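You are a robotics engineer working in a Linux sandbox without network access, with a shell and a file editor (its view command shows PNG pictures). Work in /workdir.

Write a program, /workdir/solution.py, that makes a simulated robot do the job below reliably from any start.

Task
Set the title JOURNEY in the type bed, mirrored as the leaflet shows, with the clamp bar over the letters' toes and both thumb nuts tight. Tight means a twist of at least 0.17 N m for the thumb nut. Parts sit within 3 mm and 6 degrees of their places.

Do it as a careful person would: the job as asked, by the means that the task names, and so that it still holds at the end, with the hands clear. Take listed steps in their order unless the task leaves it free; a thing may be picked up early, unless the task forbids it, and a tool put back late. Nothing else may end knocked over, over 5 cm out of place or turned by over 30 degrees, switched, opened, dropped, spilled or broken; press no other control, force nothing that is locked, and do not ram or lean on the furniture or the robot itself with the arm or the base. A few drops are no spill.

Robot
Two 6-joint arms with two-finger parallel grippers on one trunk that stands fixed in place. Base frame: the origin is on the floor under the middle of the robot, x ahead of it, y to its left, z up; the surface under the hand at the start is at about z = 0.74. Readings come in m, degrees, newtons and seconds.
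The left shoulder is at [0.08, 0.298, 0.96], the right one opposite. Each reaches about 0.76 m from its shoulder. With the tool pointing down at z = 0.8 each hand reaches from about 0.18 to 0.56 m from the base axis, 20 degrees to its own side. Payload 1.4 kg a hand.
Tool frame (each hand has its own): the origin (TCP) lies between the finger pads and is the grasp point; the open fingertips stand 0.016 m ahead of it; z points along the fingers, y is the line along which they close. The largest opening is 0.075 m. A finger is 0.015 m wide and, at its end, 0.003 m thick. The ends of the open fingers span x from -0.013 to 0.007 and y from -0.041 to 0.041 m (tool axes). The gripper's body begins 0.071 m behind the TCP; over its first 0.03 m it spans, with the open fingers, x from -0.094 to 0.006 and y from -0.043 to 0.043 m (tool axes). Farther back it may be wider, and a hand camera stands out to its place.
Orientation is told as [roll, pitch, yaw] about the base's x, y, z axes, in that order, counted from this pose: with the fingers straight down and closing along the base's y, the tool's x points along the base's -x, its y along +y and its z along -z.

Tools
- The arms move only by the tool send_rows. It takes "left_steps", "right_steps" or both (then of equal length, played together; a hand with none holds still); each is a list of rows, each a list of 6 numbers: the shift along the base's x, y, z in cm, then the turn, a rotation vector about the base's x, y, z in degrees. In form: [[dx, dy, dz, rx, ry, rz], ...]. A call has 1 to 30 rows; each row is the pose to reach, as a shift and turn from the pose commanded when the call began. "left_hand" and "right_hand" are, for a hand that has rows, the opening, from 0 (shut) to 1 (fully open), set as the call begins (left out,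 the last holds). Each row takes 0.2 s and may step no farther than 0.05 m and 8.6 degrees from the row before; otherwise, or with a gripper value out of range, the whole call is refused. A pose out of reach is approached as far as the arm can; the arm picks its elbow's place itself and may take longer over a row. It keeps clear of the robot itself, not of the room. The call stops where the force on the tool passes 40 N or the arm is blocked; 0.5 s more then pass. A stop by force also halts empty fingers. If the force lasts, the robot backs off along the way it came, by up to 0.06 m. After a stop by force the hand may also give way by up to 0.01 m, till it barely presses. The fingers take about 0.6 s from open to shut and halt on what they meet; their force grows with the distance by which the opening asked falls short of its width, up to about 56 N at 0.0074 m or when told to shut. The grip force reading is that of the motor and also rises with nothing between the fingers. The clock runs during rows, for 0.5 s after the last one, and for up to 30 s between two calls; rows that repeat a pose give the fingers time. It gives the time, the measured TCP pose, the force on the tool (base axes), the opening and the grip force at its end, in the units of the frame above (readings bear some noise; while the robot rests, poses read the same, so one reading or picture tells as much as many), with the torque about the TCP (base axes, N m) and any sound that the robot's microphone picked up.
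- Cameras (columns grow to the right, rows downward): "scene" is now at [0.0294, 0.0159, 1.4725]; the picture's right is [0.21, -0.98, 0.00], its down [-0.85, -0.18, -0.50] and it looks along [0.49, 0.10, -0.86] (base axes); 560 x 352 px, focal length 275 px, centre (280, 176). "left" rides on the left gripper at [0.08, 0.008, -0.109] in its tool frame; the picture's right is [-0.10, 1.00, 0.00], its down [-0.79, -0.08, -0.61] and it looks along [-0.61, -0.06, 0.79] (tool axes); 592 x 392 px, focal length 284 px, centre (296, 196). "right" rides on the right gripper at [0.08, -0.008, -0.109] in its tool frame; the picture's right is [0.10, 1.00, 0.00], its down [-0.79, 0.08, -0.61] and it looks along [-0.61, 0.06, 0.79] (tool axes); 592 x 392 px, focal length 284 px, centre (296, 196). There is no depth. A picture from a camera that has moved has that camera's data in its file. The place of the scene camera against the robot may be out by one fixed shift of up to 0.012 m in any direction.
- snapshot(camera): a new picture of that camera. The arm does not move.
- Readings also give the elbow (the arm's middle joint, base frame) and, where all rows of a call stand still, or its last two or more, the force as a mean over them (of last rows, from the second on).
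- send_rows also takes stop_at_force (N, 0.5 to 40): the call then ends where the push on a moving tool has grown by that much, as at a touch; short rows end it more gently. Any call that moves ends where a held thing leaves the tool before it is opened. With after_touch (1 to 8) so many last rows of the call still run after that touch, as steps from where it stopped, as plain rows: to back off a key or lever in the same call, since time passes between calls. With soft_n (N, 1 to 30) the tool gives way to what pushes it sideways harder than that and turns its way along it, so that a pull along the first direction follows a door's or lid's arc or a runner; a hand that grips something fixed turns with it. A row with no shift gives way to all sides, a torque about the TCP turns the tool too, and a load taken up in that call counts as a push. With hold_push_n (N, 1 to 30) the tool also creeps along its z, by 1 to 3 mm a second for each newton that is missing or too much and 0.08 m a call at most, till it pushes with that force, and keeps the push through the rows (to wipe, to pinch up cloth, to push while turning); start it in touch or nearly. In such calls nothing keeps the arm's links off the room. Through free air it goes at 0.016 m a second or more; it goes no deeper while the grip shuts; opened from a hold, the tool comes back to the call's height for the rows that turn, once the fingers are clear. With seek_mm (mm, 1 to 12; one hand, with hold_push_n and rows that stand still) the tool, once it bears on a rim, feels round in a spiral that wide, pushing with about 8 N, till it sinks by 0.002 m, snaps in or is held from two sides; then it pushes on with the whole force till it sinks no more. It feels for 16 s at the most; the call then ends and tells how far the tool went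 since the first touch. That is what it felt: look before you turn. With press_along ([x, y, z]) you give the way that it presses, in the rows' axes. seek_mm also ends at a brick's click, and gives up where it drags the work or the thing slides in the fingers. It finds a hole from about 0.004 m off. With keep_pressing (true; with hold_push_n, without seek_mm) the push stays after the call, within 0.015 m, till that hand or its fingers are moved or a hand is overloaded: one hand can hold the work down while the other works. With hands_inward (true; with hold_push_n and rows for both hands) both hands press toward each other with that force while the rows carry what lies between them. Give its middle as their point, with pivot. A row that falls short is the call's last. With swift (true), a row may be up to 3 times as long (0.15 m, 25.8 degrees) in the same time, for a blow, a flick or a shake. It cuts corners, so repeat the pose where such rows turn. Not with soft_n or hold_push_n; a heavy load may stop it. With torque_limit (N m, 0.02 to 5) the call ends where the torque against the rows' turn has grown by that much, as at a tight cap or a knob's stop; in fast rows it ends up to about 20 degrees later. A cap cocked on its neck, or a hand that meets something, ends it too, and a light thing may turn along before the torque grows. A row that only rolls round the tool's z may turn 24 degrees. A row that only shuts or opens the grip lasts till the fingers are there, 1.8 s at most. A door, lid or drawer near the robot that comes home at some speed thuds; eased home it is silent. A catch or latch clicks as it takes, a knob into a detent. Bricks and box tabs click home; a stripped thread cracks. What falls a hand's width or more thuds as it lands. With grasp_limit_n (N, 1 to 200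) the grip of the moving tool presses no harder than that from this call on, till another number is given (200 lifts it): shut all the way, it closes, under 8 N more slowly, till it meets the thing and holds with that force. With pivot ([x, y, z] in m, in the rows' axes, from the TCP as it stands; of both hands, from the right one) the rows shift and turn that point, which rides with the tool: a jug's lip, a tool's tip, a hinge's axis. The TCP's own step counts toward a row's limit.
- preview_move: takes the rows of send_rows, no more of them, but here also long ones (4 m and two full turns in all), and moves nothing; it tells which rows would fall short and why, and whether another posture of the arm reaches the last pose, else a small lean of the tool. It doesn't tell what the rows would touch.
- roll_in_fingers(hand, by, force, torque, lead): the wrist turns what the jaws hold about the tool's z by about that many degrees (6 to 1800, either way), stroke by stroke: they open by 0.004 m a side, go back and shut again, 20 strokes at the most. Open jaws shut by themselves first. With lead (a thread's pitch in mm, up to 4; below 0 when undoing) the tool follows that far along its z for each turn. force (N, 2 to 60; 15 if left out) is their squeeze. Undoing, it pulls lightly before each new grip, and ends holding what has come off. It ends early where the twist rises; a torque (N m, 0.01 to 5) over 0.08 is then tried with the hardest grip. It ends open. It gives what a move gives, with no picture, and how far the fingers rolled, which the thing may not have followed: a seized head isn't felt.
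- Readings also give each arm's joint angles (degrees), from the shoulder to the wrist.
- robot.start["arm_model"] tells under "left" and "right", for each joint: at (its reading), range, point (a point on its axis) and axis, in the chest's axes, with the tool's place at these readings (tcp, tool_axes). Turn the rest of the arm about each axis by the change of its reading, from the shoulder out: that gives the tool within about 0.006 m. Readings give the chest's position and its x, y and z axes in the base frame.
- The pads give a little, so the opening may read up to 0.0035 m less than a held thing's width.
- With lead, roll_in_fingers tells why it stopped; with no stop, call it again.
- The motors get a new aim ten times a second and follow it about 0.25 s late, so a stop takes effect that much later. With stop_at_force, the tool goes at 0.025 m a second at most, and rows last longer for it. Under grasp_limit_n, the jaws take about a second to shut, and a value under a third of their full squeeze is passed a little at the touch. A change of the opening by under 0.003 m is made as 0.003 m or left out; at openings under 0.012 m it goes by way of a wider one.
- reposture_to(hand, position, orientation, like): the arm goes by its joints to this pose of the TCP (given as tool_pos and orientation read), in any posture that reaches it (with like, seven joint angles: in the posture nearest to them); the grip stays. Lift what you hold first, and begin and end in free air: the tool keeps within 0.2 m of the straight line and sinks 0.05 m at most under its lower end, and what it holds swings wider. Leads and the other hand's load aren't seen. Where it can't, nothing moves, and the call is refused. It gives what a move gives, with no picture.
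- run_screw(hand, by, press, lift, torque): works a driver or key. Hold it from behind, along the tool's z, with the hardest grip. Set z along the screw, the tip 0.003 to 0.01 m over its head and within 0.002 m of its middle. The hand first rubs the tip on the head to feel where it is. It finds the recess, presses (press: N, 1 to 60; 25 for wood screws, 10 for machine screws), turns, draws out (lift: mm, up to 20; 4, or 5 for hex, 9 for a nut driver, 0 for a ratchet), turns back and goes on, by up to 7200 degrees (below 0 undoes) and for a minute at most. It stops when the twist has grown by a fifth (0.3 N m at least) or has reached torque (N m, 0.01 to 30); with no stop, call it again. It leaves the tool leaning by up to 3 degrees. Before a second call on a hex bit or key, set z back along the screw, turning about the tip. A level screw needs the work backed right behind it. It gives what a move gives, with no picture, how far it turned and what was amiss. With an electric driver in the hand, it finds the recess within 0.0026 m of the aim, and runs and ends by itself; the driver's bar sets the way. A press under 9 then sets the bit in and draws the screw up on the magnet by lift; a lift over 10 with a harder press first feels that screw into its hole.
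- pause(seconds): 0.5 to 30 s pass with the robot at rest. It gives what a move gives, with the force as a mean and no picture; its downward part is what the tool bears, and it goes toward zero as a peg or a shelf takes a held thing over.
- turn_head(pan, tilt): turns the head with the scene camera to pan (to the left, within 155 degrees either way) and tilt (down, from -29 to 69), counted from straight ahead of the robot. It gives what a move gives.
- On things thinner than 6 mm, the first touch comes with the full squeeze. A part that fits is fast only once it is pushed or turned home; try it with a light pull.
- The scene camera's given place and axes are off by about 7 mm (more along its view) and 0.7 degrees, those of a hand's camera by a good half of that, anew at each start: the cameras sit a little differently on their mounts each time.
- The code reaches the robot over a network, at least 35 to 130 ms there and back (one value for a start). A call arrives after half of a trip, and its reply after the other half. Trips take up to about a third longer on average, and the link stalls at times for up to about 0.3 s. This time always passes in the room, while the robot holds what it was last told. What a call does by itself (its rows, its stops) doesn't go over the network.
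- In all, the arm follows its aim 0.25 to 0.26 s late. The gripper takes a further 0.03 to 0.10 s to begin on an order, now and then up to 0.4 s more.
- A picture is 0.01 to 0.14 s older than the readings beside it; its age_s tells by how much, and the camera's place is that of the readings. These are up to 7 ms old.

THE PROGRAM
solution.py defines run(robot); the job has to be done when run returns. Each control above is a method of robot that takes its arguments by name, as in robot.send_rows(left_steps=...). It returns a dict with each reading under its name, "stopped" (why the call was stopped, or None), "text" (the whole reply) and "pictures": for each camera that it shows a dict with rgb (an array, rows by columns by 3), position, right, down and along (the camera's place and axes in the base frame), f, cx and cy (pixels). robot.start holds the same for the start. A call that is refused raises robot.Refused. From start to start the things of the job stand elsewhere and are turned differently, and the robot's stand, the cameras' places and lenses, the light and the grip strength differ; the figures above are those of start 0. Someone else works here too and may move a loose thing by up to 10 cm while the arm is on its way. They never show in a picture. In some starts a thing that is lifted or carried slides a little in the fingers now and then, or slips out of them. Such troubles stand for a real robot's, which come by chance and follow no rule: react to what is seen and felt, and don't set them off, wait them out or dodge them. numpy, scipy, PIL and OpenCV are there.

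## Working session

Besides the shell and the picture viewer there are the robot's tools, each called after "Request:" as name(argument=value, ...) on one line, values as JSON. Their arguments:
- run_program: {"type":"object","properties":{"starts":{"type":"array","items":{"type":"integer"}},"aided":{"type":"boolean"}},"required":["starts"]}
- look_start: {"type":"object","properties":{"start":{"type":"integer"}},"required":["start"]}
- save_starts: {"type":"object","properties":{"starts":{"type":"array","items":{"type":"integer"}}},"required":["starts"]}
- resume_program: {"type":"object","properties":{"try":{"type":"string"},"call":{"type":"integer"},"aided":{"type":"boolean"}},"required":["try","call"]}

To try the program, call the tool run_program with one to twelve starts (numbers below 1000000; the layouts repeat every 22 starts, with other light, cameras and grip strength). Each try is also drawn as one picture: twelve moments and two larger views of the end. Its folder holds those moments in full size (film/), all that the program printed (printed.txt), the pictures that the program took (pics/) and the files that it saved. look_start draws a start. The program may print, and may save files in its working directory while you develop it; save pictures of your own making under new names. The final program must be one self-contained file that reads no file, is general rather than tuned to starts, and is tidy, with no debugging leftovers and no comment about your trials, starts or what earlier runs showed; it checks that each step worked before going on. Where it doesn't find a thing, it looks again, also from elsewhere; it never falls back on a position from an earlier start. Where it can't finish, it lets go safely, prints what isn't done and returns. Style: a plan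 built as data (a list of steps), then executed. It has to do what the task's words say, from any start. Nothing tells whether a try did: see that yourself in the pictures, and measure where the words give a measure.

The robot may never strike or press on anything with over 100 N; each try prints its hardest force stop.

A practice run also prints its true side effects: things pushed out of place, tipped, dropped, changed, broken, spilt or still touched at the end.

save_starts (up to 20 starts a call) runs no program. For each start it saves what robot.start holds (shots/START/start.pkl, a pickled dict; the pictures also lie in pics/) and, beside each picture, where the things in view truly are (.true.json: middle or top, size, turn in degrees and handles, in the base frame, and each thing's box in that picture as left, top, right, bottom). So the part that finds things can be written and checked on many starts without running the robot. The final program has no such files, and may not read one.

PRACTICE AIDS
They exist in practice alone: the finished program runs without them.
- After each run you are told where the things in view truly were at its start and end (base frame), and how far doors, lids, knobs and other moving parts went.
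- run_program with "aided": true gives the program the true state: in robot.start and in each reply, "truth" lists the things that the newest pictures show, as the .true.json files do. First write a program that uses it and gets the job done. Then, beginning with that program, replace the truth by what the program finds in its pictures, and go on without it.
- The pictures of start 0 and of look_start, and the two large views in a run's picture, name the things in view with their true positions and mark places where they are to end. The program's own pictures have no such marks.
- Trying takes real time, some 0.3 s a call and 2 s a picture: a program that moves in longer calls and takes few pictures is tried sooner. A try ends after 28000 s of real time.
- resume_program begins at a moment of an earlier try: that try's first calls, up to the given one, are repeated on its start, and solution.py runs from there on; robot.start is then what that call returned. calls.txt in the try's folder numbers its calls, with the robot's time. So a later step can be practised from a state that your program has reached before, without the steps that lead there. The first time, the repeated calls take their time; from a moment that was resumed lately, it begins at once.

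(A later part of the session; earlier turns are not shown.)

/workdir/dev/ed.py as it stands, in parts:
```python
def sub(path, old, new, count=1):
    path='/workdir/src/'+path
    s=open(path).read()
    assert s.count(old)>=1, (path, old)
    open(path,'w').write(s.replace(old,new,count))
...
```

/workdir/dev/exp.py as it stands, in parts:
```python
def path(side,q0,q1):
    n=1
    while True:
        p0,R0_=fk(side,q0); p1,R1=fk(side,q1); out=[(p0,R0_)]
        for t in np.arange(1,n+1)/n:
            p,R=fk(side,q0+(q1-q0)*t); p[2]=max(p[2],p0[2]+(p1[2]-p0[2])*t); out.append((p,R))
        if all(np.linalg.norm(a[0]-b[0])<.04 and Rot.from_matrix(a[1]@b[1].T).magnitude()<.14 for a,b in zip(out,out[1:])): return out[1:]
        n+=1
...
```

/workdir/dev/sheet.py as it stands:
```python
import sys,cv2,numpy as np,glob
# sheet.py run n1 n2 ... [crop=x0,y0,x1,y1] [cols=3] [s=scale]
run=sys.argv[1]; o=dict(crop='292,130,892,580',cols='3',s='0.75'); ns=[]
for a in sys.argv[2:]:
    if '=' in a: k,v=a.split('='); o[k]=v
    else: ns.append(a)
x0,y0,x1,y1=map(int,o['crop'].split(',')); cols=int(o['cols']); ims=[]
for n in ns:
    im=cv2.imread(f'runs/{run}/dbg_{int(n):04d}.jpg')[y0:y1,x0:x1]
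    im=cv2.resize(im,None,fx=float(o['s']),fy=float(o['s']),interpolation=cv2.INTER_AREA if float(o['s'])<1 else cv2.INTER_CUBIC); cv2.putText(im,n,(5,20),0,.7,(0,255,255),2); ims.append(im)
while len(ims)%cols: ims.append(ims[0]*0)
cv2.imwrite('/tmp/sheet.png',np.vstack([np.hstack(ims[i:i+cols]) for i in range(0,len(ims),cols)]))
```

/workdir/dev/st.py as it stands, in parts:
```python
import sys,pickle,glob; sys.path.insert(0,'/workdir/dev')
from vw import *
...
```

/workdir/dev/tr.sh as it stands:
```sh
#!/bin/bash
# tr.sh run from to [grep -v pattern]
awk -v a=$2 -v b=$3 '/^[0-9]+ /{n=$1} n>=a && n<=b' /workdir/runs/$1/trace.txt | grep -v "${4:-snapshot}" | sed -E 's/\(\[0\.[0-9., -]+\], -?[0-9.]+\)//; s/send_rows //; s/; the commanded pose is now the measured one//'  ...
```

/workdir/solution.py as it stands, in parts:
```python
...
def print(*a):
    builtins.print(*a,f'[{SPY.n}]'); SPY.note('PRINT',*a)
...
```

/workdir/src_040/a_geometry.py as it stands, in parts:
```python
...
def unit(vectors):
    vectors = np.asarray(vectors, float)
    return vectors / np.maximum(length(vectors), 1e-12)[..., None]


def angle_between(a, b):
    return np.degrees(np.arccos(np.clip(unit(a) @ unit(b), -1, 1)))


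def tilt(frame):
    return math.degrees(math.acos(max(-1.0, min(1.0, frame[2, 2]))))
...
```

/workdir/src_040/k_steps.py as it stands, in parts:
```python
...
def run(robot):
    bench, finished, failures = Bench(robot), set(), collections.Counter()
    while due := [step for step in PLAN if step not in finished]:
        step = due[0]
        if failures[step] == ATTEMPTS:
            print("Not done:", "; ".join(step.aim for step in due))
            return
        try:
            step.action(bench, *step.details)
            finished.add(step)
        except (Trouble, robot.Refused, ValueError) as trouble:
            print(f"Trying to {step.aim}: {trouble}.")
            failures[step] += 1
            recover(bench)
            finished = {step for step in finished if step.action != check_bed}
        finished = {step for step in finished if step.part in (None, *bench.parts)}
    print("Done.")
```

```bash
cd /workdir && W=230 dev/tr.sh 040_start145 366 392 | cut -c1-200; ls runs/040_start145/dbg_03[4-9]*; python3 dev/sheet.py 040_start150 474 476 478 484 cols=2 s=0.6
```

```text
366 15r[1.56, 25.43, 8.53, 7.4, 18.86, 85.66] [0.3183, 0.4114, 0.8921] [2.2, 1.3, 1.1] 0.0406 stops so far: 1, the hardest at 40 N
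367 10r[-9.91, 11.72, 5.72, 1.38, 9.8, 52.92] [0.2199, 0.5289, 0.9495] [0.1, -1.0, -0.5] 0.0406 stops so far: 1, the hardest at 40 N
368 15r[16.89, 19.49, -6.09, -0.47, 0.26, 88.32] [0.388, -0.3356, 0.8904] [0.4, 0.5, 0.0] 0.0751 stops so far: 1, the hardest at 40 N
369 14r[-4.35, 28.48, -6.07, -0.67, -0.03, 81.52] [0.3458, -0.051, 0.8313] [-0.4, -0.6, 0.0] 0.0751 stops so far: 1, the hardest at 40 N
   # bed True 0.75 [357.7, -80.1, 740.4] 38.58 0.03  
   # part J [0.1, 1.5, -0.3, 1.1, 0.2, 0.5] 1.09
   # part O [0.3, 0.7, 0.3, 0.7, -0.0, 1.5] 1.1
   # part U [0.1, -1.5, -1.2, 0.1, -0.4, 1.5] 1.16
   # part R [-0.7, -0.0, -0.5, -0.3, 0.7, -0.7] 1.17
   # part Y [-0.4, 0.0, -0.1, -1.2, 0.3, -0.1] 1.18
   # STEP 9 set the E
371 15r[3.63, -30.62, 6.53, 0.77, 0.14, -88.26] [0.3819, -0.3554, 0.8933] [1.4, 0.3, 0.4] 0.0751 stops so far: 1, the hardest at 40 N
372 14r[-16.17, -17.35, 5.59, 0.54, -0.14, -81.48] [0.2201, -0.5302, 0.9498] [-1.0, -0.6, -0.4] 0.0751 stops so far: 1, the hardest at 40 N
373 turn_head pan=0 tilt=54 [0.2202, -0.5302, 0.9498] [0.3, 0.4, -0.2] 0.0751 stops so far: 1, the hardest at 40 N
375 30r[13.14, -63.35, -9.98, -15.67, 11.61, -10.48] left_hand=1.0 [0.3516, -0.1045, 0.8515] [3.6, -3.4, 0.7] 0.0745 stops so far: 1, the hardest at 40 N
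376 2r[-0.71, -0.79, -0.18, 0.06, 0.41, -0.19] left_hand=1.0 [0.3436, -0.1113, 0.8491] [0.0, 1.3, 0.4] 0.0745 stops so far: 1, the hardest at 40 N
   # look bar:0.82@[464, -263, 766]/1
378 15r[-0.99, 7.62, -1.45, -2.0, -25.32, -85.09] left_hand=1.0 [0.3333, -0.0349, 0.8312] [0.6, -1.7, -0.3] 0.0745 stops so far: 1, the hardest at 40 N
379 15r[4.82, 2.34, 1.22, 21.93, -13.72, -97.77] left_hand=1.0 [0.3815, -0.0109, 0.843] [0.6, -0.1, -0.1] 0.0745 stops so far: 1, the hardest at 40 N
380 4r[0.13, -0.39, 0.45, 5.18, -1.51, -12.27] left_hand=1.0 [0.3826, -0.0152, 0.8469] [0.9, -1.5, 0.0] 0.0745 stops so far: 1, the hardest at 40 N
   # look N:0.76@[363, 183, 752]/0 E:0.83@[298, 149, 750]/0 A:0.72@[433, 128, 761]/0
   # plan E [298.2, 148.6, 750.0] w 26.0 tilt 0 grip [0.0, 0.0, 31.2] [0.0, 0.0, -1.0] drop None
382 15r[-8.23, 15.37, -3.61, -19.06, 14.73, 67.25] left_hand=0.493 [0.3005, 0.1372, 0.8136] [-1.1, 0.1, -0.2] 0.0386 stops so far: 1, the hardest at 40 N
   # look A:0.93@[430, 131, 759]/1 N:0.91@[361, 183, 749]/0 E:0.88@[297, 148, 751]/0
384 5r[0.06, -0.07, -2.18, 0.05, -0.08, 2.04] [0.3017, 0.1365, 0.7934] [0.4, -0.7, 0.2] 0.0386 stops so far: 1, the hardest at 40 N
   # reach miss [-0.2, -0.1, 0.2, 0.6, -0.1, 1.6] lag [-0.0, 0.0, -0.1, 0.6, 0.8, -0.8]
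385 6r[-0.05, -0.02, -2.41, 0.25, 0.12, -0.16] [0.3003, 0.1369, 0.7691] [0.4, -0.3, -0.8] 0.0386 stops so far: 1, the hardest at 40 N
386 2r[0.07, -0.04, 0.02, -0.03, -0.13, -0.11] [0.3006, 0.1366, 0.7688] [-0.4, 0.2, 0.5] 0.0386 stops so far: 1, the hardest at 40 N
   # reach miss [-0.1, 0.2, 0.1, -0.7, 0.3, -0.5] lag [-0.0, -0.3, -0.2, 1.8, 0.1, -0.1]
387 3r[0.0, 0.0, 0.0, 0.0, -0.0, 0.0] grasp_limit_n=25 left_hand=0.0 [0.3008, 0.1365, 0.7688] [-0.2, 0.4, 0.1] 0.0252 stops so far: 1, the hardest at 40 N
388 5r[-0.21, 0.02, 3.68, 0.03, 0.17, 0.23] [0.2982, 0.1378, 0.8036] [0.7, 1.1, -0.4] 0.0252 stops so far: 1, the hardest at 40 N
   # load E 0.89 change [0.0, 1.8, 0.0, -1.8, -0.0, 0.3] gap 25.2 z 784.2 [0.298, 0.148, 0.786]
390 15r[0.44, -16.16, 4.98, -3.05, 1.3, 87.22] [0.3045, -0.0251, 0.8561] [1.8, 0.2, -0.2] 0.0252 stops so far: 1, the hardest at 40 N
391 8r[1.34, -7.99, -2.4, -1.95, 0.26, 40.24] [0.3171, -0.104, 0.8326] [-1.8, 2.7, 0.0] 0.0252 stops so far: 1, the hardest at 40 N
392 2r[0.01, -0.01, -0.72, 0.0, 0.0, 0.0] [0.3175, -0.1043, 0.8259] [0.5, -0.5, -0.2] 0.0252 stops so far: 1, the hardest at 40 N
   # reach miss [-0.1, -0.3, 0.2, -0.7, 0.5, 1.7] lag [0.2, 0.2, -0.2, 0.7, -0.5, -1.8]
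runs/040_start145/dbg_0341.jpg
runs/040_start145/dbg_0345.jpg
runs/040_start145/dbg_0350.jpg
runs/040_start145/dbg_0370.jpg
runs/040_start145/dbg_0377.jpg
runs/040_start145/dbg_0381.jpg
runs/040_start145/dbg_0383.jpg
runs/040_start145/dbg_0389.jpg
runs/040_start145/dbg_0393.jpg
runs/040_start145/dbg_0395.jpg
runs/040_start145/dbg_0397.jpg
```

View /tmp/sheet.png

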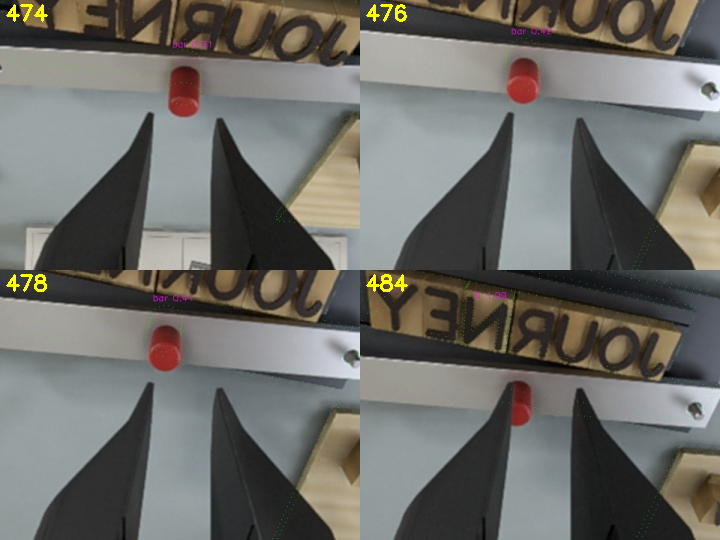

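```bash
cd /workdir && ./build.sh && cat src/e_calibration.py src/f_overview.py && awk 'length>120 {print FILENAME": "FNR}' solution.py; python3 - <<'EOF'
import ast,re,collections
src=open('/workdir/solution.py').read()
t=ast.parse(src)
defs=[]
for n in ast.walk(t):
    if isinstance(n,(ast.FunctionDef,ast.ClassDef)): defs.append(n.name)
for n in t.body:
    if isinstance(n,ast.Assign):
        for x in ast.walk(n.targets[0]):
            if isinstance(x,ast.Name): defs.append(x.id)
    if isinstance(n,(ast.Import,ast.ImportFrom)):
        defs+= [a.asname or a.name for a in n.names]
for d in set(defs):
    c=len(re.findall(r'\b'+re.escape(d)+r'\b',src))
    if c<2: print('unused',d)
# attributes set but never read
st=collections.Counter(); ld=collections.Counter()
for n in ast.walk(t):
    if isinstance(n,ast.Attribute): (st if isinstance(n.ctx,ast.Store) else ld)[n.attr]+=1
print('attrs never read',[a for a in st if not ld[a]])
# unused locals / args
for f in ast.walk(t):
    if isinstance(f,ast.FunctionDef):
        names=[x for x in ast.walk(f) if isinstance(x,ast.Name)]
        s={x.id for x in names if isinstance(x.ctx,ast.Store)}|{a.arg for a in f.args.args}
        l={x.id for x in names if isinstance(x.ctx,ast.Load)}
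        u=s-l-{'_','self'}
        if u: print(f.name,u)
print(len(src.splitlines()),'lines')
EOF
grep -n "#" solution.py | cut -c1-170; grep -n "print(\|open(\|truth" solution.py
```

```text
# ---------------------------------------------------------------- learning the arms' errors from the type bed

ERROR_SPREAD = np.array([0.6, 0.5, 0.9, 2.8, 1.6, 2.8, 2.5, 2.5, 2])
BED_SEEN = 0.52


def sight_bed(view, tool, bed, radius, flips):
    """Finds the bed in a picture from a hand that may be tilted by some degrees against its readings."""
    wrist = move(*at(tool, (0, 0, -150)))
    leans = [move()] + [wrist @ lean(toward, 4) @ inv(wrist) for toward in range(0, 360, 60)]
    guesses = [error @ bed @ rz(flip + turn) for error in leans for flip in flips for turn in (-4, 0, 4)]
    return view.search(SHAPES["bed"], guesses, disc(radius, 3, range(-12, 13, 6)), belief(3, 15), 4 * len(flips))[0]


class Sighting:
    """The bed's pose against a hand's camera, with the arm's reading at that moment."""

    def __init__(self, arm, view, fit):
        self.arm, self.read, self.seen = arm, arm.read, inv(view.camera) @ fit.pose
        lever = np.eye(6)
        lever[3:, :3] = np.radians(np.cross(np.eye(3), fit.pose[:3, 3] - view.eye)).T
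        spread = 12 * np.linalg.inv(fit.information) + lever @ np.linalg.inv(belief(0.25, 1.3)) @ lever.T
        self.weight = np.linalg.inv(np.linalg.cholesky(spread))

    def misfit(self, bed):
        return self.weight @ apart(self.arm.true(self.read) @ self.arm.mount @ self.seen, bed)


def reconcile(arms, sightings, rough):
    """Sets the arms' errors so that all sightings agree; gives the bed's pose and each sighting's misfit."""
    def bed_at(values):
        return move(*values[:2]) @ rough @ rz(values[2])

    def misfits(values):
        errors = values[3:].reshape(len(arms), -1)
        for arm, error in zip(arms, errors):
            arm.set_errors(error.copy())
        return np.concatenate([sighting.misfit(bed_at(values)) for sighting in sightings]
                              + [*errors / ERROR_SPREAD, values[:3] / (12, 12, 0.8)])

    start = np.zeros(3 + len(arms) * len(ERROR_SPREAD))
    best = optimize.least_squares(misfits, start, loss="soft_l1", f_scale=2, max_nfev=20).x
    return bed_at(best), length(misfits(best)[:6 * len(sightings)].reshape(-1, 6))
# ---------------------------------------------------------------- the table as the scene camera shows it

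def round_kernel(radius):
    return cv2.getStructuringElement(cv2.MORPH_ELLIPSE, (2 * radius + 1, 2 * radius + 1))


def opened(mask, radius):
    return cv2.morphologyEx(mask.astype(np.uint8), cv2.MORPH_OPEN, round_kernel(radius)) > 0


def largest_patch(mask):
    labels, _ = ndimage.label(mask)
    return labels == 1 + np.bincount(labels.ravel(), minlength=2)[1:].argmax()


class Overview:
    """Rough places of the bed and the boards, the spots where small things lie, and where the free table ends."""

    CELL, CORNER = 3.0, np.array([186.0, -720.0])
    CELLS = np.insert(np.moveaxis(np.mgrid[:235, :480], 0, -1) * CELL + CORNER, 2, TABLE + 4, -1)

    def __init__(self, picture, error):
        axes = np.array([picture["right"], picture["down"], picture["along"]]).T
        self.view = View(picture, error @ pose(axes, 1000 * np.array(picture["position"])))
        x, y = self.CELLS[..., 0], self.CELLS[..., 1]
        logs = np.log(sample(self.view.colour, self.view.pixels(self.CELLS)) + 1)
        logs -= np.median(logs[(x > 240) & (x < 600) & (np.abs(y) < 450)], 0)
        warmth, light = logs[..., 0] - logs[..., 2], logs.mean(-1)
        smooth = ndimage.gaussian_gradient_magnitude(light, 1) < 0.022
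        plain = opened(self.view.shows(self.CELLS) & smooth & (np.abs(warmth) < 0.16) & (light > -0.6), 3)
        hull = cv2.convexHull(cv2.findNonZero(largest_patch(plain).astype(np.uint8)))
        table = cv2.fillConvexPoly(np.zeros(plain.shape, np.uint8), hull, 1) > 0
        wood, dark = table & (warmth > 0.25), table & (warmth < 0.25) & (light < -0.55)
        self.things, covered = [], np.zeros(plain.shape, bool)
        for name, mask in (("bed", dark), *((board, wood) for board in BOARDS)):
            for thing in self.rectangles(mask & ~covered, name):
                self.things.append(thing)
                covered |= thing.distance(self.CELLS) < 20
        labels, _ = ndimage.label(opened(~largest_patch(plain | covered), 12))
        beyond = np.isin(labels, np.r_[labels[-1], labels[:, 0], labels[:, -1]]) & (labels > 0)
        self.room = self.CELL * (3 + ndimage.distance_transform_edt(~beyond) - ndimage.distance_transform_edt(beyond))
        cells = self.CELLS[opened(wood, 1) & (self.room > 6) & (x > 220)]
        _, groups = np.unique(cells // 30, axis=0, return_inverse=True)
        self.spots = np.array([cells[groups == group].mean(0) + (0, 0, 10) for group in set(groups)]).reshape(-1, 3)

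    def rectangles(self, mask, name):
        """This flat, four-sided thing where it covers the mask best, if it does so anywhere."""
        size = np.ptp(SHAPES[name].corners[:, :2], axis=0)
        coarse = cv2.blur(mask.astype(np.float32), (2, 2))[::2, ::2]
        around = np.moveaxis(np.mgrid[-27:28, -27:28], 0, -1) * 2 * self.CELL
        found = []
        for turn in range(0, 180, 3):
            outside = (np.abs(around @ rz(turn)[:2, :2]) - size / 2).max(-1)
            template = np.where(outside < 0, 1, -0.7 * (outside < 15)) / (outside < 0).sum()
            match = cv2.filter2D(coarse, -1, template.astype(np.float32), borderType=cv2.BORDER_CONSTANT)
            found.append((match.max(), turn, *np.unravel_index(match.argmax(), match.shape)))
        match, turn, row, column = max(found)
        guesses = [move(*self.CELLS[2 * row, 2 * column, :2], TABLE) @ rz(turn + quarter) for quarter in (0, 90)]
        fits = self.view.search(SHAPES[name], guesses, disc(9, 1.5), belief((0.1, 0.1, 3), (6, 6, 0.1)), 2, (2, 1, 1))
        return [Thing(name, level(fits[0].pose, TABLE))] if match > 0.45 else []

    def room_at(self, points):
        """How far places are from whatever stands tall at the table's back, or from the table's end."""
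        cells = np.round((points[..., :2] - self.CORNER) / self.CELL).astype(int)
        return self.room[tuple(np.moveaxis(np.clip(cells, 0, np.subtract(self.room.shape, 1)), -1, 0))]

unused run
unused angle_between
attrs never read []
2122 lines
19:TIGHT = 0.17                    # N m
21:TRAVEL_HEIGHT = TABLE + 58      # nothing on the hand or in it travels lower than this
29:# ---------------------------------------------------------------- poses
131:# ---------------------------------------------------------------- the arms' joints
134:JOINT_LOW = np.array([-145.0, -85, 28, -86, 5, -116])       # a little inside the joints' ranges
136:JOINT_PLAY = np.array([1.5, 1.5, 8, 1.5, 1.5, 1.5])         # how far past these an aim may still lie
165:# ---------------------------------------------------------------- models of the things
273:# A letter's frame: origin under the middle of its body, y from toe to head, the mirrored glyph on top.
339:# The bed's frame: origin on the table under its middle, x toward the first letter, y toward the rear fence.
396:# The ways in which things can lie on a flat top, upright first.
441:# ---------------------------------------------------------------- the hand, in its tool frame
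500:# ---------------------------------------------------------------- fitting models to a picture
657:    score: float            # how well the model's edges lie on the picture's, from 0 to 1
658:    evidence: float         # pixels of edge explained, less those expected in vain; tells rival fits apart
666:# ---------------------------------------------------------------- an arm
669:OPENING = 11.0          # how much wider than a thing the fingers open
670:STANDOFF = 45.0         # from this far back the hand's camera has a thing in full view
671:GAZE = np.array([-math.sin(math.radians(20)), 0, math.cos(math.radians(20))])   # a ray well clear of the fingers
687:        self.barred = []        # poses that the arm was kept from
913:# ---------------------------------------------------------------- learning the arms' errors from the type bed
956:# ---------------------------------------------------------------- the table as the scene camera shows it
1022:# ---------------------------------------------------------------- finding things in a hand camera's picture
1024:FLAT = belief((0.5, 0.5, 4), (8, 8, 2))         # how well the pose of a thing is known that lies flat
1026:DOUBTFUL, SURE = 0.55, 0.72                     # the scores from which a fit is noted, and believed
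1210:# ---------------------------------------------------------------- what is known about the table
1229:        self.loose = []         # things lying about
1230:        self.parts = {}         # what has been set on the bed, in the bed's frame
1231:        self.held_fast = set()  # the parts that a nut keeps from being taken off again
1232:        self.lost = []          # places from which things have gone
1461:# ---------------------------------------------------------------- choosing grips
1463:REGRIP = 2.5        # what it costs to put a thing down and take it anew
1541:# ---------------------------------------------------------------- taking things and putting them down
1557:    arm.barred.append(tool)     # unless the grip succeeds
1754:# ---------------------------------------------------------------- the steps of the job
2085:    part: str = None        # what the step adds to the bed; it is due again if that is later found out of place
721:        """By how many degrees the tightest joint is inside its range at these poses, in truth and by its reading."""
1752:                print(f"Withdrawing: {trouble}.")
2111:            print("Not done:", "; ".join(step.aim for step in due))
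2117:            print(f"Trying to {step.aim}: {trouble}.")
2122:    print("Done.")
```

```bash
cd /workdir && cat > /tmp/e.py <<'EOF'
import sys,glob,re; sys.path.insert(0,'/workdir/dev')
from ed import *
sub('a_geometry.py','''def angle_between(a, b):
    return np.degrees(np.arccos(np.clip(unit(a) @ unit(b), -1, 1)))


''','')
sub('d_arm.py','at these poses, in truth and by its reading.','at these poses, as it is and as it reads.')
sub('k_steps.py','except (Trouble, robot.Refused, ValueError) as trouble:','except (Trouble, robot.Refused, ValueError, IndexError) as trouble:')
files=sorted(glob.glob('/workdir/src/*.py'))
for i,f in enumerate(files):
    s=open(f).read().strip('\n')+'\n'
    open(f,'w').write(('\n\n' if i else '')+s)
EOF
python3 /tmp/e.py && ./build.sh && python3 -c "
import re
s=open('solution.py').read()
print([m.start() for m in re.finditer(r'\n\n\n\n',s)], len(re.findall(r'[ \t]+\n',s)), len(s.splitlines()))
print([len(m.group(1)) for m in re.finditer(r'(\n+)# -----',s)])
import importlib.util as u; sp=u.spec_from_file_location('s','solution.py'); m=u.module_from_spec(sp); sp.loader.exec_module(m); print([x.aim for x in m.PLAN])
" && grep -n "angle_between" -r dev/hooks.py; md5sum solution.py; cp -r src src_041
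```

```text
[] 0 2128
[3, 3, 3, 3, 3, 3, 3, 3, 3, 3, 3, 3, 3]
['find the type bed', 'find the parts', 'draw the bed within reach', 'have the bed in order', 'set the J', 'set the O', 'set the U', 'set the R', 'set the Y', 'set the E', 'set the N', 'check the row', 'lay the clamp bar', 'check the row under the bar', 'put on the first nut', 'tighten the first nut', 'put on the second nut', 'tighten the second nut', 'check the whole', 'take the hands away']
19d467103c37c30630718acba41d4a81  solution.py
```

Request:
run_program(starts=[151,152,153,154,155,156,157,158,159,160,161,162])

```text
start 151: the program ran to its end; ended at 1416 s after 795 calls; force stops 0; side effects: none; picture: runs/041_start151/film.png
truly, at the start (base frame, m): type bed middle [0.438, -0.096, 0.758], turned -154.0 degrees; wood letter middle [0.326, 0.217, 0.752], turned -11.0 degrees; wood letter middle [0.412, 0.123, 0.76], turned 93.0 degrees; wood letter middle [0.526, 0.253, 0.75], turned -59.0 degrees; wood letter middle [0.565, 0.049, 0.76], turned -112.0 degrees; wood letter middle [0.329, 0.169, 0.752], turned -83.0 degrees; wood letter middle [0.624, 0.162, 0.749], turned -163.0 degrees; wood letter middle [0.547, 0.172, 0.76], turned -45.0 degrees; clamp bar middle [0.442, -0.41, 0.763], turned -3.0 degrees; thumb nut middle [0.393, -0.52, 0.752], turned 171.0 degrees; thumb nut middle [0.457, -0.29, 0.757], turned -98.0 degrees; clamp board middle [0.455, -0.388, 0.744], turned -97.0 degrees; spare letter middle [0.497, 0.2, 0.76], turned -87.0 degrees; spare letter middle [0.433, 0.08, 0.76], turned -96.0 degrees; letter board middle [0.5, 0.14, 0.744], turned -90.0 degrees
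truly, at the end (base frame, m): type bed middle [0.35, -0.082, 0.758], turned -154.0 degrees; wood letter middle [0.298, -0.12, 0.764], turned -154.0 degrees; wood letter middle [0.315, -0.112, 0.764], turned -154.0 degrees; wood letter middle [0.334, -0.102, 0.764], turned -154.0 degrees; wood letter middle [0.352, -0.093, 0.764], turned -154.0 degrees; wood letter middle [0.371, -0.084, 0.764], turned -154.0 degrees; wood letter middle [0.39, -0.074, 0.764], turned -155.0 degrees; wood letter middle [0.409, -0.066, 0.764], turned -155.0 degrees; clamp bar middle [0.343, -0.068, 0.772], turned -154.0 degrees; thumb nut middle [0.435, -0.025, 0.774], turned 74.0 degrees; thumb nut middle [0.253, -0.113, 0.774], turned 144.0 degrees; clamp board middle [0.455, -0.388, 0.744], turned -97.0 degrees
Done.

start 152: the program ran to its end; ended at 1350 s after 732 calls; force stops 0; side effects: none; picture: runs/041_start152/film.png
truly, at the start (base frame, m): type bed middle [0.454, -0.021, 0.758], turned -2.0 degrees; wood letter middle [0.449, 0.228, 0.76], turned -115.0 degrees; wood letter middle [0.415, 0.319, 0.76], turned 87.0 degrees; wood letter middle [0.571, 0.172, 0.76], turned -86.0 degrees; wood letter middle [0.539, 0.251, 0.76], turned -12.0 degrees; wood letter middle [0.3, 0.305, 0.752], turned 64.0 degrees; wood letter middle [0.54, 0.368, 0.749], turned -52.0 degrees; wood letter middle [0.626, 0.239, 0.752], turned -31.0 degrees; clamp bar middle [0.519, -0.269, 0.763], turned 88.0 degrees; thumb nut middle [0.425, -0.266, 0.757], turned -80.0 degrees; thumb nut middle [0.468, -0.422, 0.751], turned -69.0 degrees; clamp board middle [0.473, -0.29, 0.744], turned -91.0 degrees; spare letter middle [0.497, 0.3, 0.76], turned -87.0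 degrees; spare letter middle [0.433, 0.18, 0.76], turned -96.0 degrees; letter board middle [0.5, 0.24, 0.744], turned -90.0 degrees
truly, at the end (base frame, m): type bed middle [0.363, -0.059, 0.758], turned -1.0 degrees; wood letter middle [0.427, -0.049, 0.764], turned -1.0 degrees; wood letter middle [0.408, -0.049, 0.764], turned -1.0 degrees; wood letter middle [0.386, -0.048, 0.764], turned -1.0 degrees; wood letter middle [0.366, -0.048, 0.764], turned -1.0 degrees; wood letter middle [0.345, -0.047, 0.764], turned -1.0 degrees; wood letter middle [0.324, -0.047, 0.764], turned -1.0 degrees; wood letter middle [0.303, -0.047, 0.764], turned -1.0 degrees; clamp bar middle [0.363, -0.074, 0.772], turned 179.0 degrees; thumb nut middle [0.463, -0.075, 0.774], turned 7.0 degrees; thumb nut middle [0.261, -0.072, 0.774], turned 38.0 degrees; spare letter middle [0.497, 0.3, 0.76], turned -87.0 degrees; clamp board middle [0.473, -0.29, 0.744], turned -91.0 degrees; letter board middle [0.5, 0.24, 0.744], turned -90.0 degrees; spare letter middle [0.433, 0.18, 0.76], turned -96.0 degrees
Done.

start 153: the program ran to its end; ended at 1478 s after 817 calls; force stops 0; side effects: none; picture: runs/041_start153/film.png
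truly, at the start (base frame, m): type bed middle [0.478, 0.03, 0.758], turned -59.0 degrees; wood letter middle [0.298, 0.349, 0.752], turned -113.0 degrees; wood letter middle [0.449, 0.345, 0.76], turned 166.0 degrees; wood letter middle [0.561, 0.349, 0.76], turned -83.0 degrees; wood letter middle [0.61, 0.336, 0.757], turned -133.0 degrees; wood letter middle [0.372, 0.306, 0.751], turned 179.0 degrees; wood letter middle [0.566, 0.175, 0.749], turned -50.0 degrees; wood letter middle [0.491, 0.262, 0.76], turned -93.0 degrees; clamp bar middle [0.431, -0.339, 0.763], turned -163.0 degrees; thumb nut middle [0.394, -0.14, 0.757], turned 47.0 degrees; thumb nut middle [0.51, -0.199, 0.757], turned -67.0 degrees; clamp board middle [0.464, -0.24, 0.744], turned -80.0 degrees; spare letter middle [0.497, 0.35, 0.76], turned -87.0 degrees; spare letter middle [0.433, 0.23, 0.76], turned -96.0 degrees; letter board middle [0.5, 0.29, 0.744], turned -90.0 degrees
truly, at the end (base frame, m): type bed middle [0.393, 0.014, 0.758], turned -58.0 degrees; wood letter middle [0.436, -0.034, 0.764], turned -58.0 degrees; wood letter middle [0.426, -0.018, 0.764], turned -58.0 degrees; wood letter middle [0.415, 0.0, 0.764], turned -58.0 degrees; wood letter middle [0.404, 0.017, 0.764], turned -58.0 degrees; wood letter middle [0.393, 0.035, 0.764], turned -58.0 degrees; wood letter middle [0.382, 0.053, 0.764], turned -58.0 degrees; wood letter middle [0.371, 0.07, 0.764], turned -58.0 degrees; clamp bar middle [0.38, 0.006, 0.772], turned 122.0 degrees; thumb nut middle [0.434, -0.079, 0.774], turned 40.0 degrees; thumb nut middle [0.327, 0.092, 0.774], turned 35.0 degrees; spare letter middle [0.497, 0.35, 0.76], turned -87.0 degrees; den door knob middle [0.248, -0.941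, 0.935], turned to -0.0 degrees (shut 0.0, open 50.0); spare letter middle [0.433, 0.23, 0.76], turned -96.0 degrees; letter board middle [0.5, 0.29, 0.744], turned -90.0 degrees; clamp board middle [0.464, -0.24, 0.744], turned -80.0 degrees
truly, parts that move: den door knob turns from 0 (shut) to 50 (open) degrees: -0 at the start, -0 to -0 on the way, -0 at the end
Done.

start 154: the program ran to its end; ended at 1200 s after 661 calls; force stops 0; side effects: none; picture: runs/041_start154/film.png
truly, at the start (base frame, m): type bed middle [0.434, 0.05, 0.758], turned -65.0 degrees; wood letter middle [0.388, 0.272, 0.756], turned 68.0 degrees; wood letter middle [0.305, 0.268, 0.752], turned 107.0 degrees; wood letter middle [0.511, 0.282, 0.76], turned -59.0 degrees; wood letter middle [0.556, 0.197, 0.76], turned 49.0 degrees; wood letter middle [0.341, 0.376, 0.752], turned 146.0 degrees; wood letter middle [0.55, 0.334, 0.76], turned -140.0 degrees; wood letter middle [0.589, 0.26, 0.76], turned 14.0 degrees; clamp bar middle [0.44, -0.123, 0.763], turned 2.0 degrees; thumb nut middle [0.525, -0.168, 0.757], turned 100.0 degrees; thumb nut middle [0.472, -0.205, 0.757], turned 157.0 degrees; spare letter middle [0.433, 0.23, 0.76], turned -96.0 degrees; letter board middle [0.5, 0.29, 0.744], turned -90.0 degrees; spare letter middle [0.497, 0.35, 0.76], turned -87.0 degrees; clamp board middle [0.465, -0.232, 0.744], turned -90.0 degrees; title leaflet middle [0.729, -0.018, 0.873], turned -89.0 degrees
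truly, at the end (base frame, m): type bed middle [0.434, 0.05, 0.758], turned -65.0 degrees; wood letter middle [0.471, -0.003, 0.764], turned -65.0 degrees; wood letter middle [0.463, 0.014, 0.764], turned -65.0 degrees; wood letter middle [0.454, 0.034, 0.764], turned -65.0 degrees; wood letter middle [0.445, 0.052, 0.764], turned -65.0 degrees; wood letter middle [0.436, 0.071, 0.764], turned -65.0 degrees; wood letter middle [0.427, 0.091, 0.764], turned -65.0 degrees; wood letter middle [0.419, 0.109, 0.764], turned -65.0 degrees; clamp bar middle [0.42, 0.045, 0.772], turned -65.0 degrees; thumb nut middle [0.378, 0.136, 0.774], turned -170.0 degrees; thumb nut middle [0.464, -0.047, 0.774], turned 79.0 degrees; spare letter middle [0.497, 0.35, 0.76], turned -87.0 degrees; spare letter middle [0.433, 0.23, 0.76], turned -96.0 degrees; letter board middle [0.5, 0.29, 0.744], turned -90.0 degrees; clamp board middle [0.465, -0.232, 0.744], turned -90.0 degrees; den door knob middle [0.248, -0.941, 0.935], turned to -0.0 degrees (shut 0.0, open 50.0)
truly, parts that move: den door knob turns from 0 (shut) to 50 (open) degrees: -0 at the start, -0 to -0 on the way, -0 at the end
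Done.

start 155: the program ran to its end; ended at 1385 s after 745 calls; force stops 0; side effects: none; picture: runs/041_start155/film.png
truly, at the start (base frame, m): type bed middle [0.429, -0.084, 0.758], turned 170.0 degrees; wood letter middle [0.489, 0.146, 0.76], turned -93.0 degrees; wood letter middle [0.434, 0.13, 0.76], turned -75.0 degrees; wood letter middle [0.56, 0.177, 0.76], turned -9.0 degrees; wood letter middle [0.589, 0.042, 0.757], turned -139.0 degrees; wood letter middle [0.242, 0.117, 0.752], turned -36.0 degrees; wood letter middle [0.544, 0.099, 0.76], turned -135.0 degrees; wood letter middle [0.477, 0.068, 0.76], turned 59.0 degrees; clamp bar middle [0.486, -0.496, 0.763], turned -175.0 degrees; thumb nut middle [0.494, -0.244, 0.752], turned -5.0 degrees; clamp board middle [0.474, -0.386, 0.744], turned -89.0 degrees; spare letter middle [0.49, 0.206, 0.76], turned -88.0 degrees; letter board middle [0.492, 0.146, 0.744], turned -91.0 degrees; spare letter middle [0.425, 0.087, 0.76], turned -97.0 degrees
truly, at the end (base frame, m): type bed middle [0.341, -0.067, 0.758], turned 170.0 degrees; wood letter middle [0.276, -0.067, 0.764], turned 170.0 degrees; wood letter middle [0.295, -0.071, 0.764], turned 170.0 degrees; wood letter middle [0.316, -0.074, 0.764], turned 170.0 degrees; wood letter middle [0.336, -0.078, 0.764], turned 171.0 degrees; wood letter middle [0.357, -0.081, 0.764], turned 171.0 degrees; wood letter middle [0.378, -0.085, 0.764], turned 170.0 degrees; wood letter middle [0.398, -0.088, 0.764], turned 170.0 degrees; clamp bar middle [0.343, -0.052, 0.772], turned -10.0 degrees; thumb nut middle [0.443, -0.07, 0.774], turned -5.0 degrees; thumb nut middle [0.244, -0.036, 0.774], turned 71.0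 degrees; clamp board middle [0.474, -0.386, 0.744], turned -89.0 degrees
Done.

start 156: the program ran to its end; ended at 1309 s after 711 calls; force stops 0; side effects: none; picture: runs/041_start156/film.png
truly, at the start (base frame, m): type bed middle [0.441, -0.011, 0.758], turned 86.0 degrees; wood letter middle [0.341, 0.219, 0.752], turned -50.0 degrees; wood letter middle [0.402, 0.315, 0.76], turned -100.0 degrees; wood letter middle [0.585, 0.181, 0.76], turned 111.0 degrees; wood letter middle [0.494, 0.184, 0.76], turned 172.0 degrees; wood letter middle [0.471, 0.243, 0.76], turned -46.0 degrees; wood letter middle [0.59, 0.246, 0.76], turned -145.0 degrees; wood letter middle [0.597, 0.131, 0.755], turned 95.0 degrees; clamp bar middle [0.541, -0.368, 0.763], turned 10.0 degrees; thumb nut middle [0.513, -0.226, 0.757], turned -94.0 degrees; thumb nut middle [0.381, -0.286, 0.752], turned 85.0 degrees; clamp board middle [0.463, -0.283, 0.744], turned -86.0 degrees; spare letter middle [0.497, 0.3, 0.76], turned -87.0 degrees; spare letter middle [0.433, 0.18, 0.76], turned -96.0 degrees; letter board middle [0.5, 0.24, 0.744], turned -90.0 degrees
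truly, at the end (base frame, m): type bed middle [0.441, -0.011, 0.758], turned 86.0 degrees; wood letter middle [0.435, 0.054, 0.764], turned 86.0 degrees; wood letter middle [0.434, 0.035, 0.764], turned 86.0 degrees; wood letter middle [0.432, 0.013, 0.764], turned 86.0 degrees; wood letter middle [0.43, -0.007, 0.764], turned 86.0 degrees; wood letter middle [0.429, -0.028, 0.764], turned 86.0 degrees; wood letter middle [0.427, -0.049, 0.764], turned 86.0 degrees; wood letter middle [0.426, -0.069, 0.764], turned 86.0 degrees; clamp bar middle [0.456, -0.011, 0.772], turned 86.0 degrees; thumb nut middle [0.463, 0.089, 0.774], turned -39.0 degrees; thumb nut middle [0.448, -0.112, 0.774], turned -45.0 degrees; clamp board middle [0.463, -0.283, 0.744], turned -86.0 degrees; spare letter middle [0.497, 0.3, 0.76], turned -87.0 degrees; letter board middle [0.5, 0.24, 0.744], turned -90.0 degrees; spare letter middle [0.433, 0.18, 0.76], turned -96.0 degrees
Trying to set the Y: the left fingers shut to 32 mm on something 26 mm wide.
Trying to lay the clamp bar: the right arm was held up (stopped in row 10 (right hand): the held thing left the tool; the commanded pose is now the measured one).
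Done.

start 157: the program ran to its end; ended at 1360 s after 772 calls; force stops 0; side effects: none; picture: runs/041_start157/film.png
truly, at the start (base frame, m): type bed middle [0.395, -0.048, 0.758], turned -177.0 degrees; wood letter middle [0.497, 0.14, 0.76], turned -92.0 degrees; wood letter middle [0.274, 0.167, 0.752], turned -133.0 degrees; wood letter middle [0.608, 0.176, 0.757], turned 65.0 degrees; wood letter middle [0.509, 0.258, 0.75], turned -76.0 degrees; wood letter middle [0.34, 0.162, 0.752], turned 113.0 degrees; wood letter middle [0.584, 0.132, 0.76], turned -109.0 degrees; wood letter middle [0.491, 0.064, 0.76], turned 152.0 degrees; clamp bar middle [0.542, -0.253, 0.755], turned 123.0 degrees; thumb nut middle [0.379, -0.331, 0.752], turned 114.0 degrees; thumb nut middle [0.43, -0.377, 0.757], turned 169.0 degrees; spare letter middle [0.433, 0.08, 0.76], turned -96.0 degrees; clamp board middle [0.474, -0.367, 0.744], turned -74.0 degrees; letter board middle [0.5, 0.14, 0.744], turned -90.0 degrees; spare letter middle [0.497, 0.2, 0.76], turned -87.0 degrees
truly, at the end (base frame, m): type bed middle [0.357, -0.078, 0.758], turned -178.0 degrees; wood letter middle [0.293, -0.092, 0.764], turned -178.0 degrees; wood letter middle [0.312, -0.091, 0.764], turned -178.0 degrees; wood letter middle [0.334, -0.091, 0.764], turned -178.0 degrees; wood letter middle [0.354, -0.09, 0.764], turned -178.0 degrees; wood letter middle [0.375, -0.089, 0.764], turned -178.0 degrees; wood letter middle [0.395, -0.088, 0.764], turned -179.0 degrees; wood letter middle [0.416, -0.088, 0.764], turned -179.0 degrees; clamp bar middle [0.357, -0.063, 0.772], turned -178.0 degrees; thumb nut middle [0.457, -0.061, 0.774], turned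 22.0 degrees; thumb nut middle [0.255, -0.067, 0.774], turned -156.0 degrees; clamp board middle [0.474, -0.367, 0.744], turned -74.0 degrees
Trying to set the R: the left arm was held up (stopped in row 9 (left hand): the held thing left the tool; the commanded pose is now the measured one).
Done.

start 158: the program ran to its end; ended at 1366 s after 753 calls; force stops 0; side effects: none; picture: runs/041_start158/film.png
truly, at the start (base frame, m): type bed middle [0.452, 0.089, 0.758], turned -79.0 degrees; wood letter middle [0.45, 0.422, 0.76], turned -10.0 degrees; wood letter middle [0.284, 0.35, 0.752], turned 148.0 degrees; wood letter middle [0.541, 0.427, 0.76], turned 157.0 degrees; wood letter middle [0.476, 0.315, 0.76], turned -163.0 degrees; wood letter middle [0.338, 0.339, 0.752], turned -134.0 degrees; wood letter middle [0.584, 0.333, 0.76], turned -64.0 degrees; wood letter middle [0.595, 0.232, 0.756], turned -105.0 degrees; clamp bar middle [0.459, -0.148, 0.763], turned 144.0 degrees; thumb nut middle [0.405, -0.304, 0.757], turned -4.0 degrees; thumb nut middle [0.461, -0.301, 0.757], turned -38.0 degrees; clamp board middle [0.469, -0.209, 0.744], turned -96.0 degrees; spare letter middle [0.497, 0.4, 0.76], turned -87.0 degrees; spare letter middle [0.433, 0.28, 0.76], turned -96.0 degrees; letter board middle [0.5, 0.34, 0.744], turned -90.0 degrees
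truly, at the end (base frame, m): type bed middle [0.378, 0.062, 0.758], turned -79.0 degrees; wood letter middle [0.402, 0.002, 0.764], turned -79.0 degrees; wood letter middle [0.398, 0.021, 0.764], turned -79.0 degrees; wood letter middle [0.394, 0.042, 0.764], turned -79.0 degrees; wood letter middle [0.39, 0.061, 0.764], turned -79.0 degrees; wood letter middle [0.386, 0.083, 0.764], turned -79.0 degrees; wood letter middle [0.382, 0.103, 0.764], turned -79.0 degrees; wood letter middle [0.378, 0.123, 0.764], turned -79.0 degrees; clamp bar middle [0.364, 0.061, 0.772], turned 101.0 degrees; thumb nut middle [0.345, 0.159, 0.774], turned -47.0 degrees; thumb nut middle [0.384, -0.039, 0.774], turned 16.0 degrees; spare letter middle [0.497, 0.4, 0.76], turned -87.0 degrees; den door knob middle [0.248, -0.891, 0.935], turned to -0.0 degrees (shut 0.0, open 50.0); spare letter middle [0.433, 0.28, 0.76], turned -96.0 degrees; letter board middle [0.5, 0.34, 0.744], turned -90.0 degrees; clamp board middle [0.469, -0.209, 0.744], turned -96.0 degrees
truly, parts that move: den door turns from 0 (shut) to 100 (open) degrees: 75.4 at the start, 75.4 to 75.4 on the way, 75.4 at the end; den door knob turns from 0 (shut) to 50 (open) degrees: -0 at the start, -0 to -0 on the way, -0 at the end
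Done.

start 159: the program ran to its end; ended at 1420 s after 764 calls; force stops 0; side effects: none; picture: runs/041_start159/film.png
truly, at the start (base frame, m): type bed middle [0.477, -0.013, 0.758], turned 103.0 degrees; wood letter middle [0.479, 0.227, 0.76], turned -86.0 degrees; wood letter middle [0.402, 0.27, 0.76], turned -86.0 degrees; wood letter middle [0.606, 0.358, 0.75], turned -114.0 degrees; wood letter middle [0.561, 0.18, 0.76], turned -88.0 degrees; wood letter middle [0.387, 0.332, 0.756], turned 37.0 degrees; wood letter middle [0.611, 0.193, 0.756], turned 119.0 degrees; wood letter middle [0.48, 0.159, 0.76], turned -174.0 degrees; clamp bar middle [0.496, -0.192, 0.763], turned 14.0 degrees; thumb nut middle [0.446, -0.382, 0.757], turned -93.0 degrees; thumb nut middle [0.411, -0.299, 0.757], turned -152.0 degrees; clamp board middle [0.457, -0.285, 0.744], turned -89.0 degrees; spare letter middle [0.433, 0.18, 0.76], turned -96.0 degrees; spare letter middle [0.497, 0.3, 0.76], turned -87.0 degrees; letter board middle [0.5, 0.24, 0.744], turned -90.0 degrees
truly, at the end (base frame, m): type bed middle [0.372, -0.029, 0.758], turned 103.0 degrees; wood letter middle [0.348, 0.031, 0.764], turned 102.0 degrees; wood letter middle [0.351, 0.012, 0.764], turned 102.0 degrees; wood letter middle [0.356, -0.009, 0.764], turned 102.0 degrees; wood letter middle [0.36, -0.028, 0.764], turned 102.0 degrees; wood letter middle [0.365, -0.049, 0.764], turned 102.0 degrees; wood letter middle [0.37, -0.069, 0.764], turned 103.0 degrees; wood letter middle [0.374, -0.09, 0.764], turned 103.0 degrees; clamp bar middle [0.387, -0.025, 0.772], turned -77.0 degrees; thumb nut middle [0.408, -0.124, 0.774], turned -100.0 degrees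; thumb nut middle [0.364, 0.073, 0.774], turned 169.0 degrees; clamp board middle [0.457, -0.285, 0.744], turned -89.0 degrees; spare letter middle [0.497, 0.3, 0.76], turned -87.0 degrees
Done.

start 160: the program ran to its end; ended at 1450 s after 774 calls; force stops 0; side effects: none; picture: runs/041_start160/film.png
truly, at the start (base frame, m): type bed middle [0.396, 0.027, 0.758], turned -85.0 degrees; wood letter middle [0.29, 0.292, 0.752], turned -145.0 degrees; wood letter middle [0.4, 0.411, 0.751], turned -38.0 degrees; wood letter middle [0.617, 0.178, 0.75], turned 153.0 degrees; wood letter middle [0.536, 0.409, 0.75], turned -90.0 degrees; wood letter middle [0.427, 0.347, 0.76], turned 168.0 degrees; wood letter middle [0.44, 0.18, 0.756], turned 32.0 degrees; wood letter middle [0.542, 0.245, 0.76], turned 171.0 degrees; clamp bar middle [0.508, -0.24, 0.763], turned -92.0 degrees; thumb nut middle [0.433, -0.216, 0.757], turned -45.0 degrees; thumb nut middle [0.432, -0.353, 0.757], turned 151.0 degrees; spare letter middle [0.433, 0.23, 0.76], turned -96.0 degrees; letter board middle [0.5, 0.29, 0.744], turned -90.0 degrees; spare letter middle [0.497, 0.35, 0.76], turned -87.0 degrees; clamp board middle [0.475, -0.239, 0.744], turned -92.0 degrees
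truly, at the end (base frame, m): type bed middle [0.396, 0.027, 0.758], turned -85.0 degrees; wood letter middle [0.413, -0.035, 0.764], turned -85.0 degrees; wood letter middle [0.411, -0.016, 0.764], turned -85.0 degrees; wood letter middle [0.409, 0.005, 0.764], turned -85.0 degrees; wood letter middle [0.407, 0.025, 0.764], turned -85.0 degrees; wood letter middle [0.406, 0.045, 0.764], turned -85.0 degrees; wood letter middle [0.404, 0.067, 0.764], turned -85.0 degrees; wood letter middle [0.402, 0.088, 0.764], turned -85.0 degrees; clamp bar middle [0.381, 0.027, 0.772], turned -85.0 degrees; thumb nut middle [0.372, 0.126, 0.774], turned -97.0 degrees; thumb nut middle [0.39, -0.075, 0.774], turned 146.0 degrees; spare letter middle [0.497, 0.35, 0.76], turned -87.0 degrees; spare letter middle [0.433, 0.23, 0.76], turned -96.0 degrees; letter board middle [0.5, 0.29, 0.744], turned -90.0 degrees; den door knob middle [0.248, -0.941, 0.935], turned to -0.0 degrees (shut 0.0, open 50.0); clamp board middle [0.475, -0.239, 0.744], turned -92.0 degrees
truly, parts that move: den door knob turns from 0 (shut) to 50 (open) degrees: -0 at the start, -0 to -0 on the way, -0 at the end
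Done.

start 161: the program ran to its end; ended at 1414 s after 772 calls; force stops 0; side effects: none; picture: runs/041_start161/film.png
truly, at the start (base frame, m): type bed middle [0.54, 0.009, 0.758], turned 172.0 degrees; wood letter middle [0.547, 0.19, 0.76], turned -92.0 degrees; wood letter middle [0.461, 0.236, 0.76], turned -166.0 degrees; wood letter middle [0.641, 0.261, 0.76], turned 85.0 degrees; wood letter middle [0.54, 0.08, 0.75], turned 86.0 degrees; wood letter middle [0.399, 0.169, 0.752], turned 136.0 degrees; wood letter middle [0.642, 0.129, 0.76], turned -140.0 degrees; wood letter middle [0.641, 0.193, 0.76], turned 122.0 degrees; clamp bar middle [0.558, -0.235, 0.763], turned -74.0 degrees; thumb nut middle [0.442, -0.305, 0.749], turned -99.0 degrees; thumb nut middle [0.461, -0.395, 0.749], turned 3.0 degrees; clamp board middle [0.521, -0.298, 0.744], turned -77.0 degrees; spare letter middle [0.483, 0.13, 0.76], turned -96.0 degrees; spare letter middle [0.547, 0.25, 0.76], turned -87.0 degrees
truly, at the end (base frame, m): type bed middle [0.355, 0.045, 0.758], turned 171.0 degrees; wood letter middle [0.291, 0.043, 0.764], turned 171.0 degrees; wood letter middle [0.309, 0.041, 0.764], turned 171.0 degrees; wood letter middle [0.331, 0.037, 0.764], turned 171.0 degrees; wood letter middle [0.351, 0.034, 0.764], turned 171.0 degrees; wood letter middle [0.372, 0.031, 0.764], turned 171.0 degrees; wood letter middle [0.392, 0.028, 0.764], turned 171.0 degrees; wood letter middle [0.413, 0.025, 0.764], turned 171.0 degrees; clamp bar middle [0.358, 0.06, 0.772], turned -9.0 degrees; thumb nut middle [0.457, 0.044, 0.774], turned -51.0 degrees; thumb nut middle [0.258, 0.075, 0.774], turned 52.0 degrees; clamp board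 middle [0.521, -0.298, 0.744], turned -77.0 degrees
Done.

start 162: the program ran to its end; ended at 1240 s after 671 calls; force stops 0; side effects: none; picture: runs/041_start162/film.png
truly, at the start (base frame, m): type bed middle [0.475, -0.008, 0.758], turned 22.0 degrees; wood letter middle [0.306, 0.254, 0.752], turned 127.0 degrees; wood letter middle [0.394, 0.343, 0.756], turned 42.0 degrees; wood letter middle [0.549, 0.32, 0.76], turned 2.0 degrees; wood letter middle [0.596, 0.276, 0.76], turned -7.0 degrees; wood letter middle [0.497, 0.245, 0.76], turned -119.0 degrees; wood letter middle [0.571, 0.221, 0.76], turned 163.0 degrees; wood letter middle [0.503, 0.18, 0.76], turned 94.0 degrees; clamp bar middle [0.534, -0.262, 0.761], turned -78.0 degrees; thumb nut middle [0.412, -0.413, 0.757], turned 76.0 degrees; thumb nut middle [0.464, -0.364, 0.757], turned -132.0 degrees; clamp board middle [0.458, -0.293, 0.744], turned -88.0 degrees; spare letter middle [0.497, 0.3, 0.76], turned -87.0 degrees; spare letter middle [0.433, 0.18, 0.76], turned -96.0 degrees; letter board middle [0.5, 0.24, 0.744], turned -90.0 degrees; title leaflet middle [0.728, -0.127, 0.873], turned -93.0 degrees
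truly, at the end (base frame, m): type bed middle [0.347, -0.063, 0.758], turned 28.0 degrees; wood letter middle [0.398, -0.023, 0.764], turned 28.0 degrees; wood letter middle [0.381, -0.032, 0.764], turned 27.0 degrees; wood letter middle [0.362, -0.042, 0.764], turned 27.0 degrees; wood letter middle [0.344, -0.051, 0.764], turned 27.0 degrees; wood letter middle [0.326, -0.061, 0.764], turned 28.0 degrees; wood letter middle [0.307, -0.071, 0.764], turned 28.0 degrees; wood letter middle [0.289, -0.08, 0.764], turned 28.0 degrees; clamp bar middle [0.353, -0.076, 0.772], turned 28.0 degrees; thumb nut middle [0.443, -0.028, 0.774], turned -11.0 degrees; thumb nut middle [0.264, -0.122, 0.774], turned 148.0 degrees; clamp board middle [0.458, -0.293, 0.744], turned -88.0 degrees; spare letter middle [0.497, 0.3, 0.76], turned -87.0 degrees; letter board middle [0.5, 0.24, 0.744], turned -90.0 degrees; spare letter middle [0.433, 0.18, 0.76], turned -96.0 degrees
Done.
```

```bash
cd /workdir && md5sum solution.py dev/sol.py && ls runs/041_start156 runs/041_start156/film && tail -30 runs/041_start156/calls.txt | cut -c1-220 && for s in 151 152 153 154 155 156 157 158 159 160 161 162; do echo "$s: $(cat runs/041_start$s/printed.txt | cut -c1-120 | tr '\n' '|')"; done
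```

```text
19d467103c37c30630718acba41d4a81  solution.py
19d467103c37c30630718acba41d4a81  dev/sol.py
runs/041_start156:
calls.txt
film
film.png
pics
printed.txt
solution.py

runs/041_start156/film:
00_0s.png
01_38s.png
02_100s.png
03_144s.png
04_208s.png
05_289s.png
06_469s.png
07_649s.png
08_800s.png
09_938s.png
10_1158s.png
11_1309s.png
682 1262.1 s send_rows
683 1263.0 s send_rows
684 1264.4 s send_rows
685 1267.9 s send_rows
686 1271.5 s send_rows
687 1272.5 s send_rows
688 1274.2 s send_rows
689 1278.4 s send_rows
690 1279.7 s send_rows
691 1280.9 s send_rows
692 1281.9 s send_rows
693 1283.1 s send_rows
694 1284.2 s send_rows
695 1285.6 s send_rows
696 1286.8 s send_rows
697 1287.9 s send_rows
698 1289.1 s send_rows
699 1290.2 s send_rows
700 1291.4 s send_rows
701 1292.5 s send_rows
702 1293.7 s send_rows
703 1294.8 s send_rows
704 1296.0 s send_rows
705 1296.7 s send_rows
706 1297.9 s send_rows
707 1299.5 s send_rows
708 1299.5 s snapshot
709 1302.0 s send_rows
710 1302.1 s snapshot
711 1308.9 s send_rows
151: Done.|
152: Done.|
153: Done.|
154: Done.|
155: Done.|
156: Trying to set the Y: the left fingers shut to 32 mm on something 26 mm wide.|Trying to lay the clamp bar: the right arm was held up (stopped in row 10 (right hand): the held thing left the tool; th|Done.|
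157: Trying to set the R: the left arm was held up (stopped in row 9 (left hand): the held thing left the tool; the commanded|Done.|
158: Done.|
159: Done.|
160: Done.|
161: Done.|
162: Done.|
```

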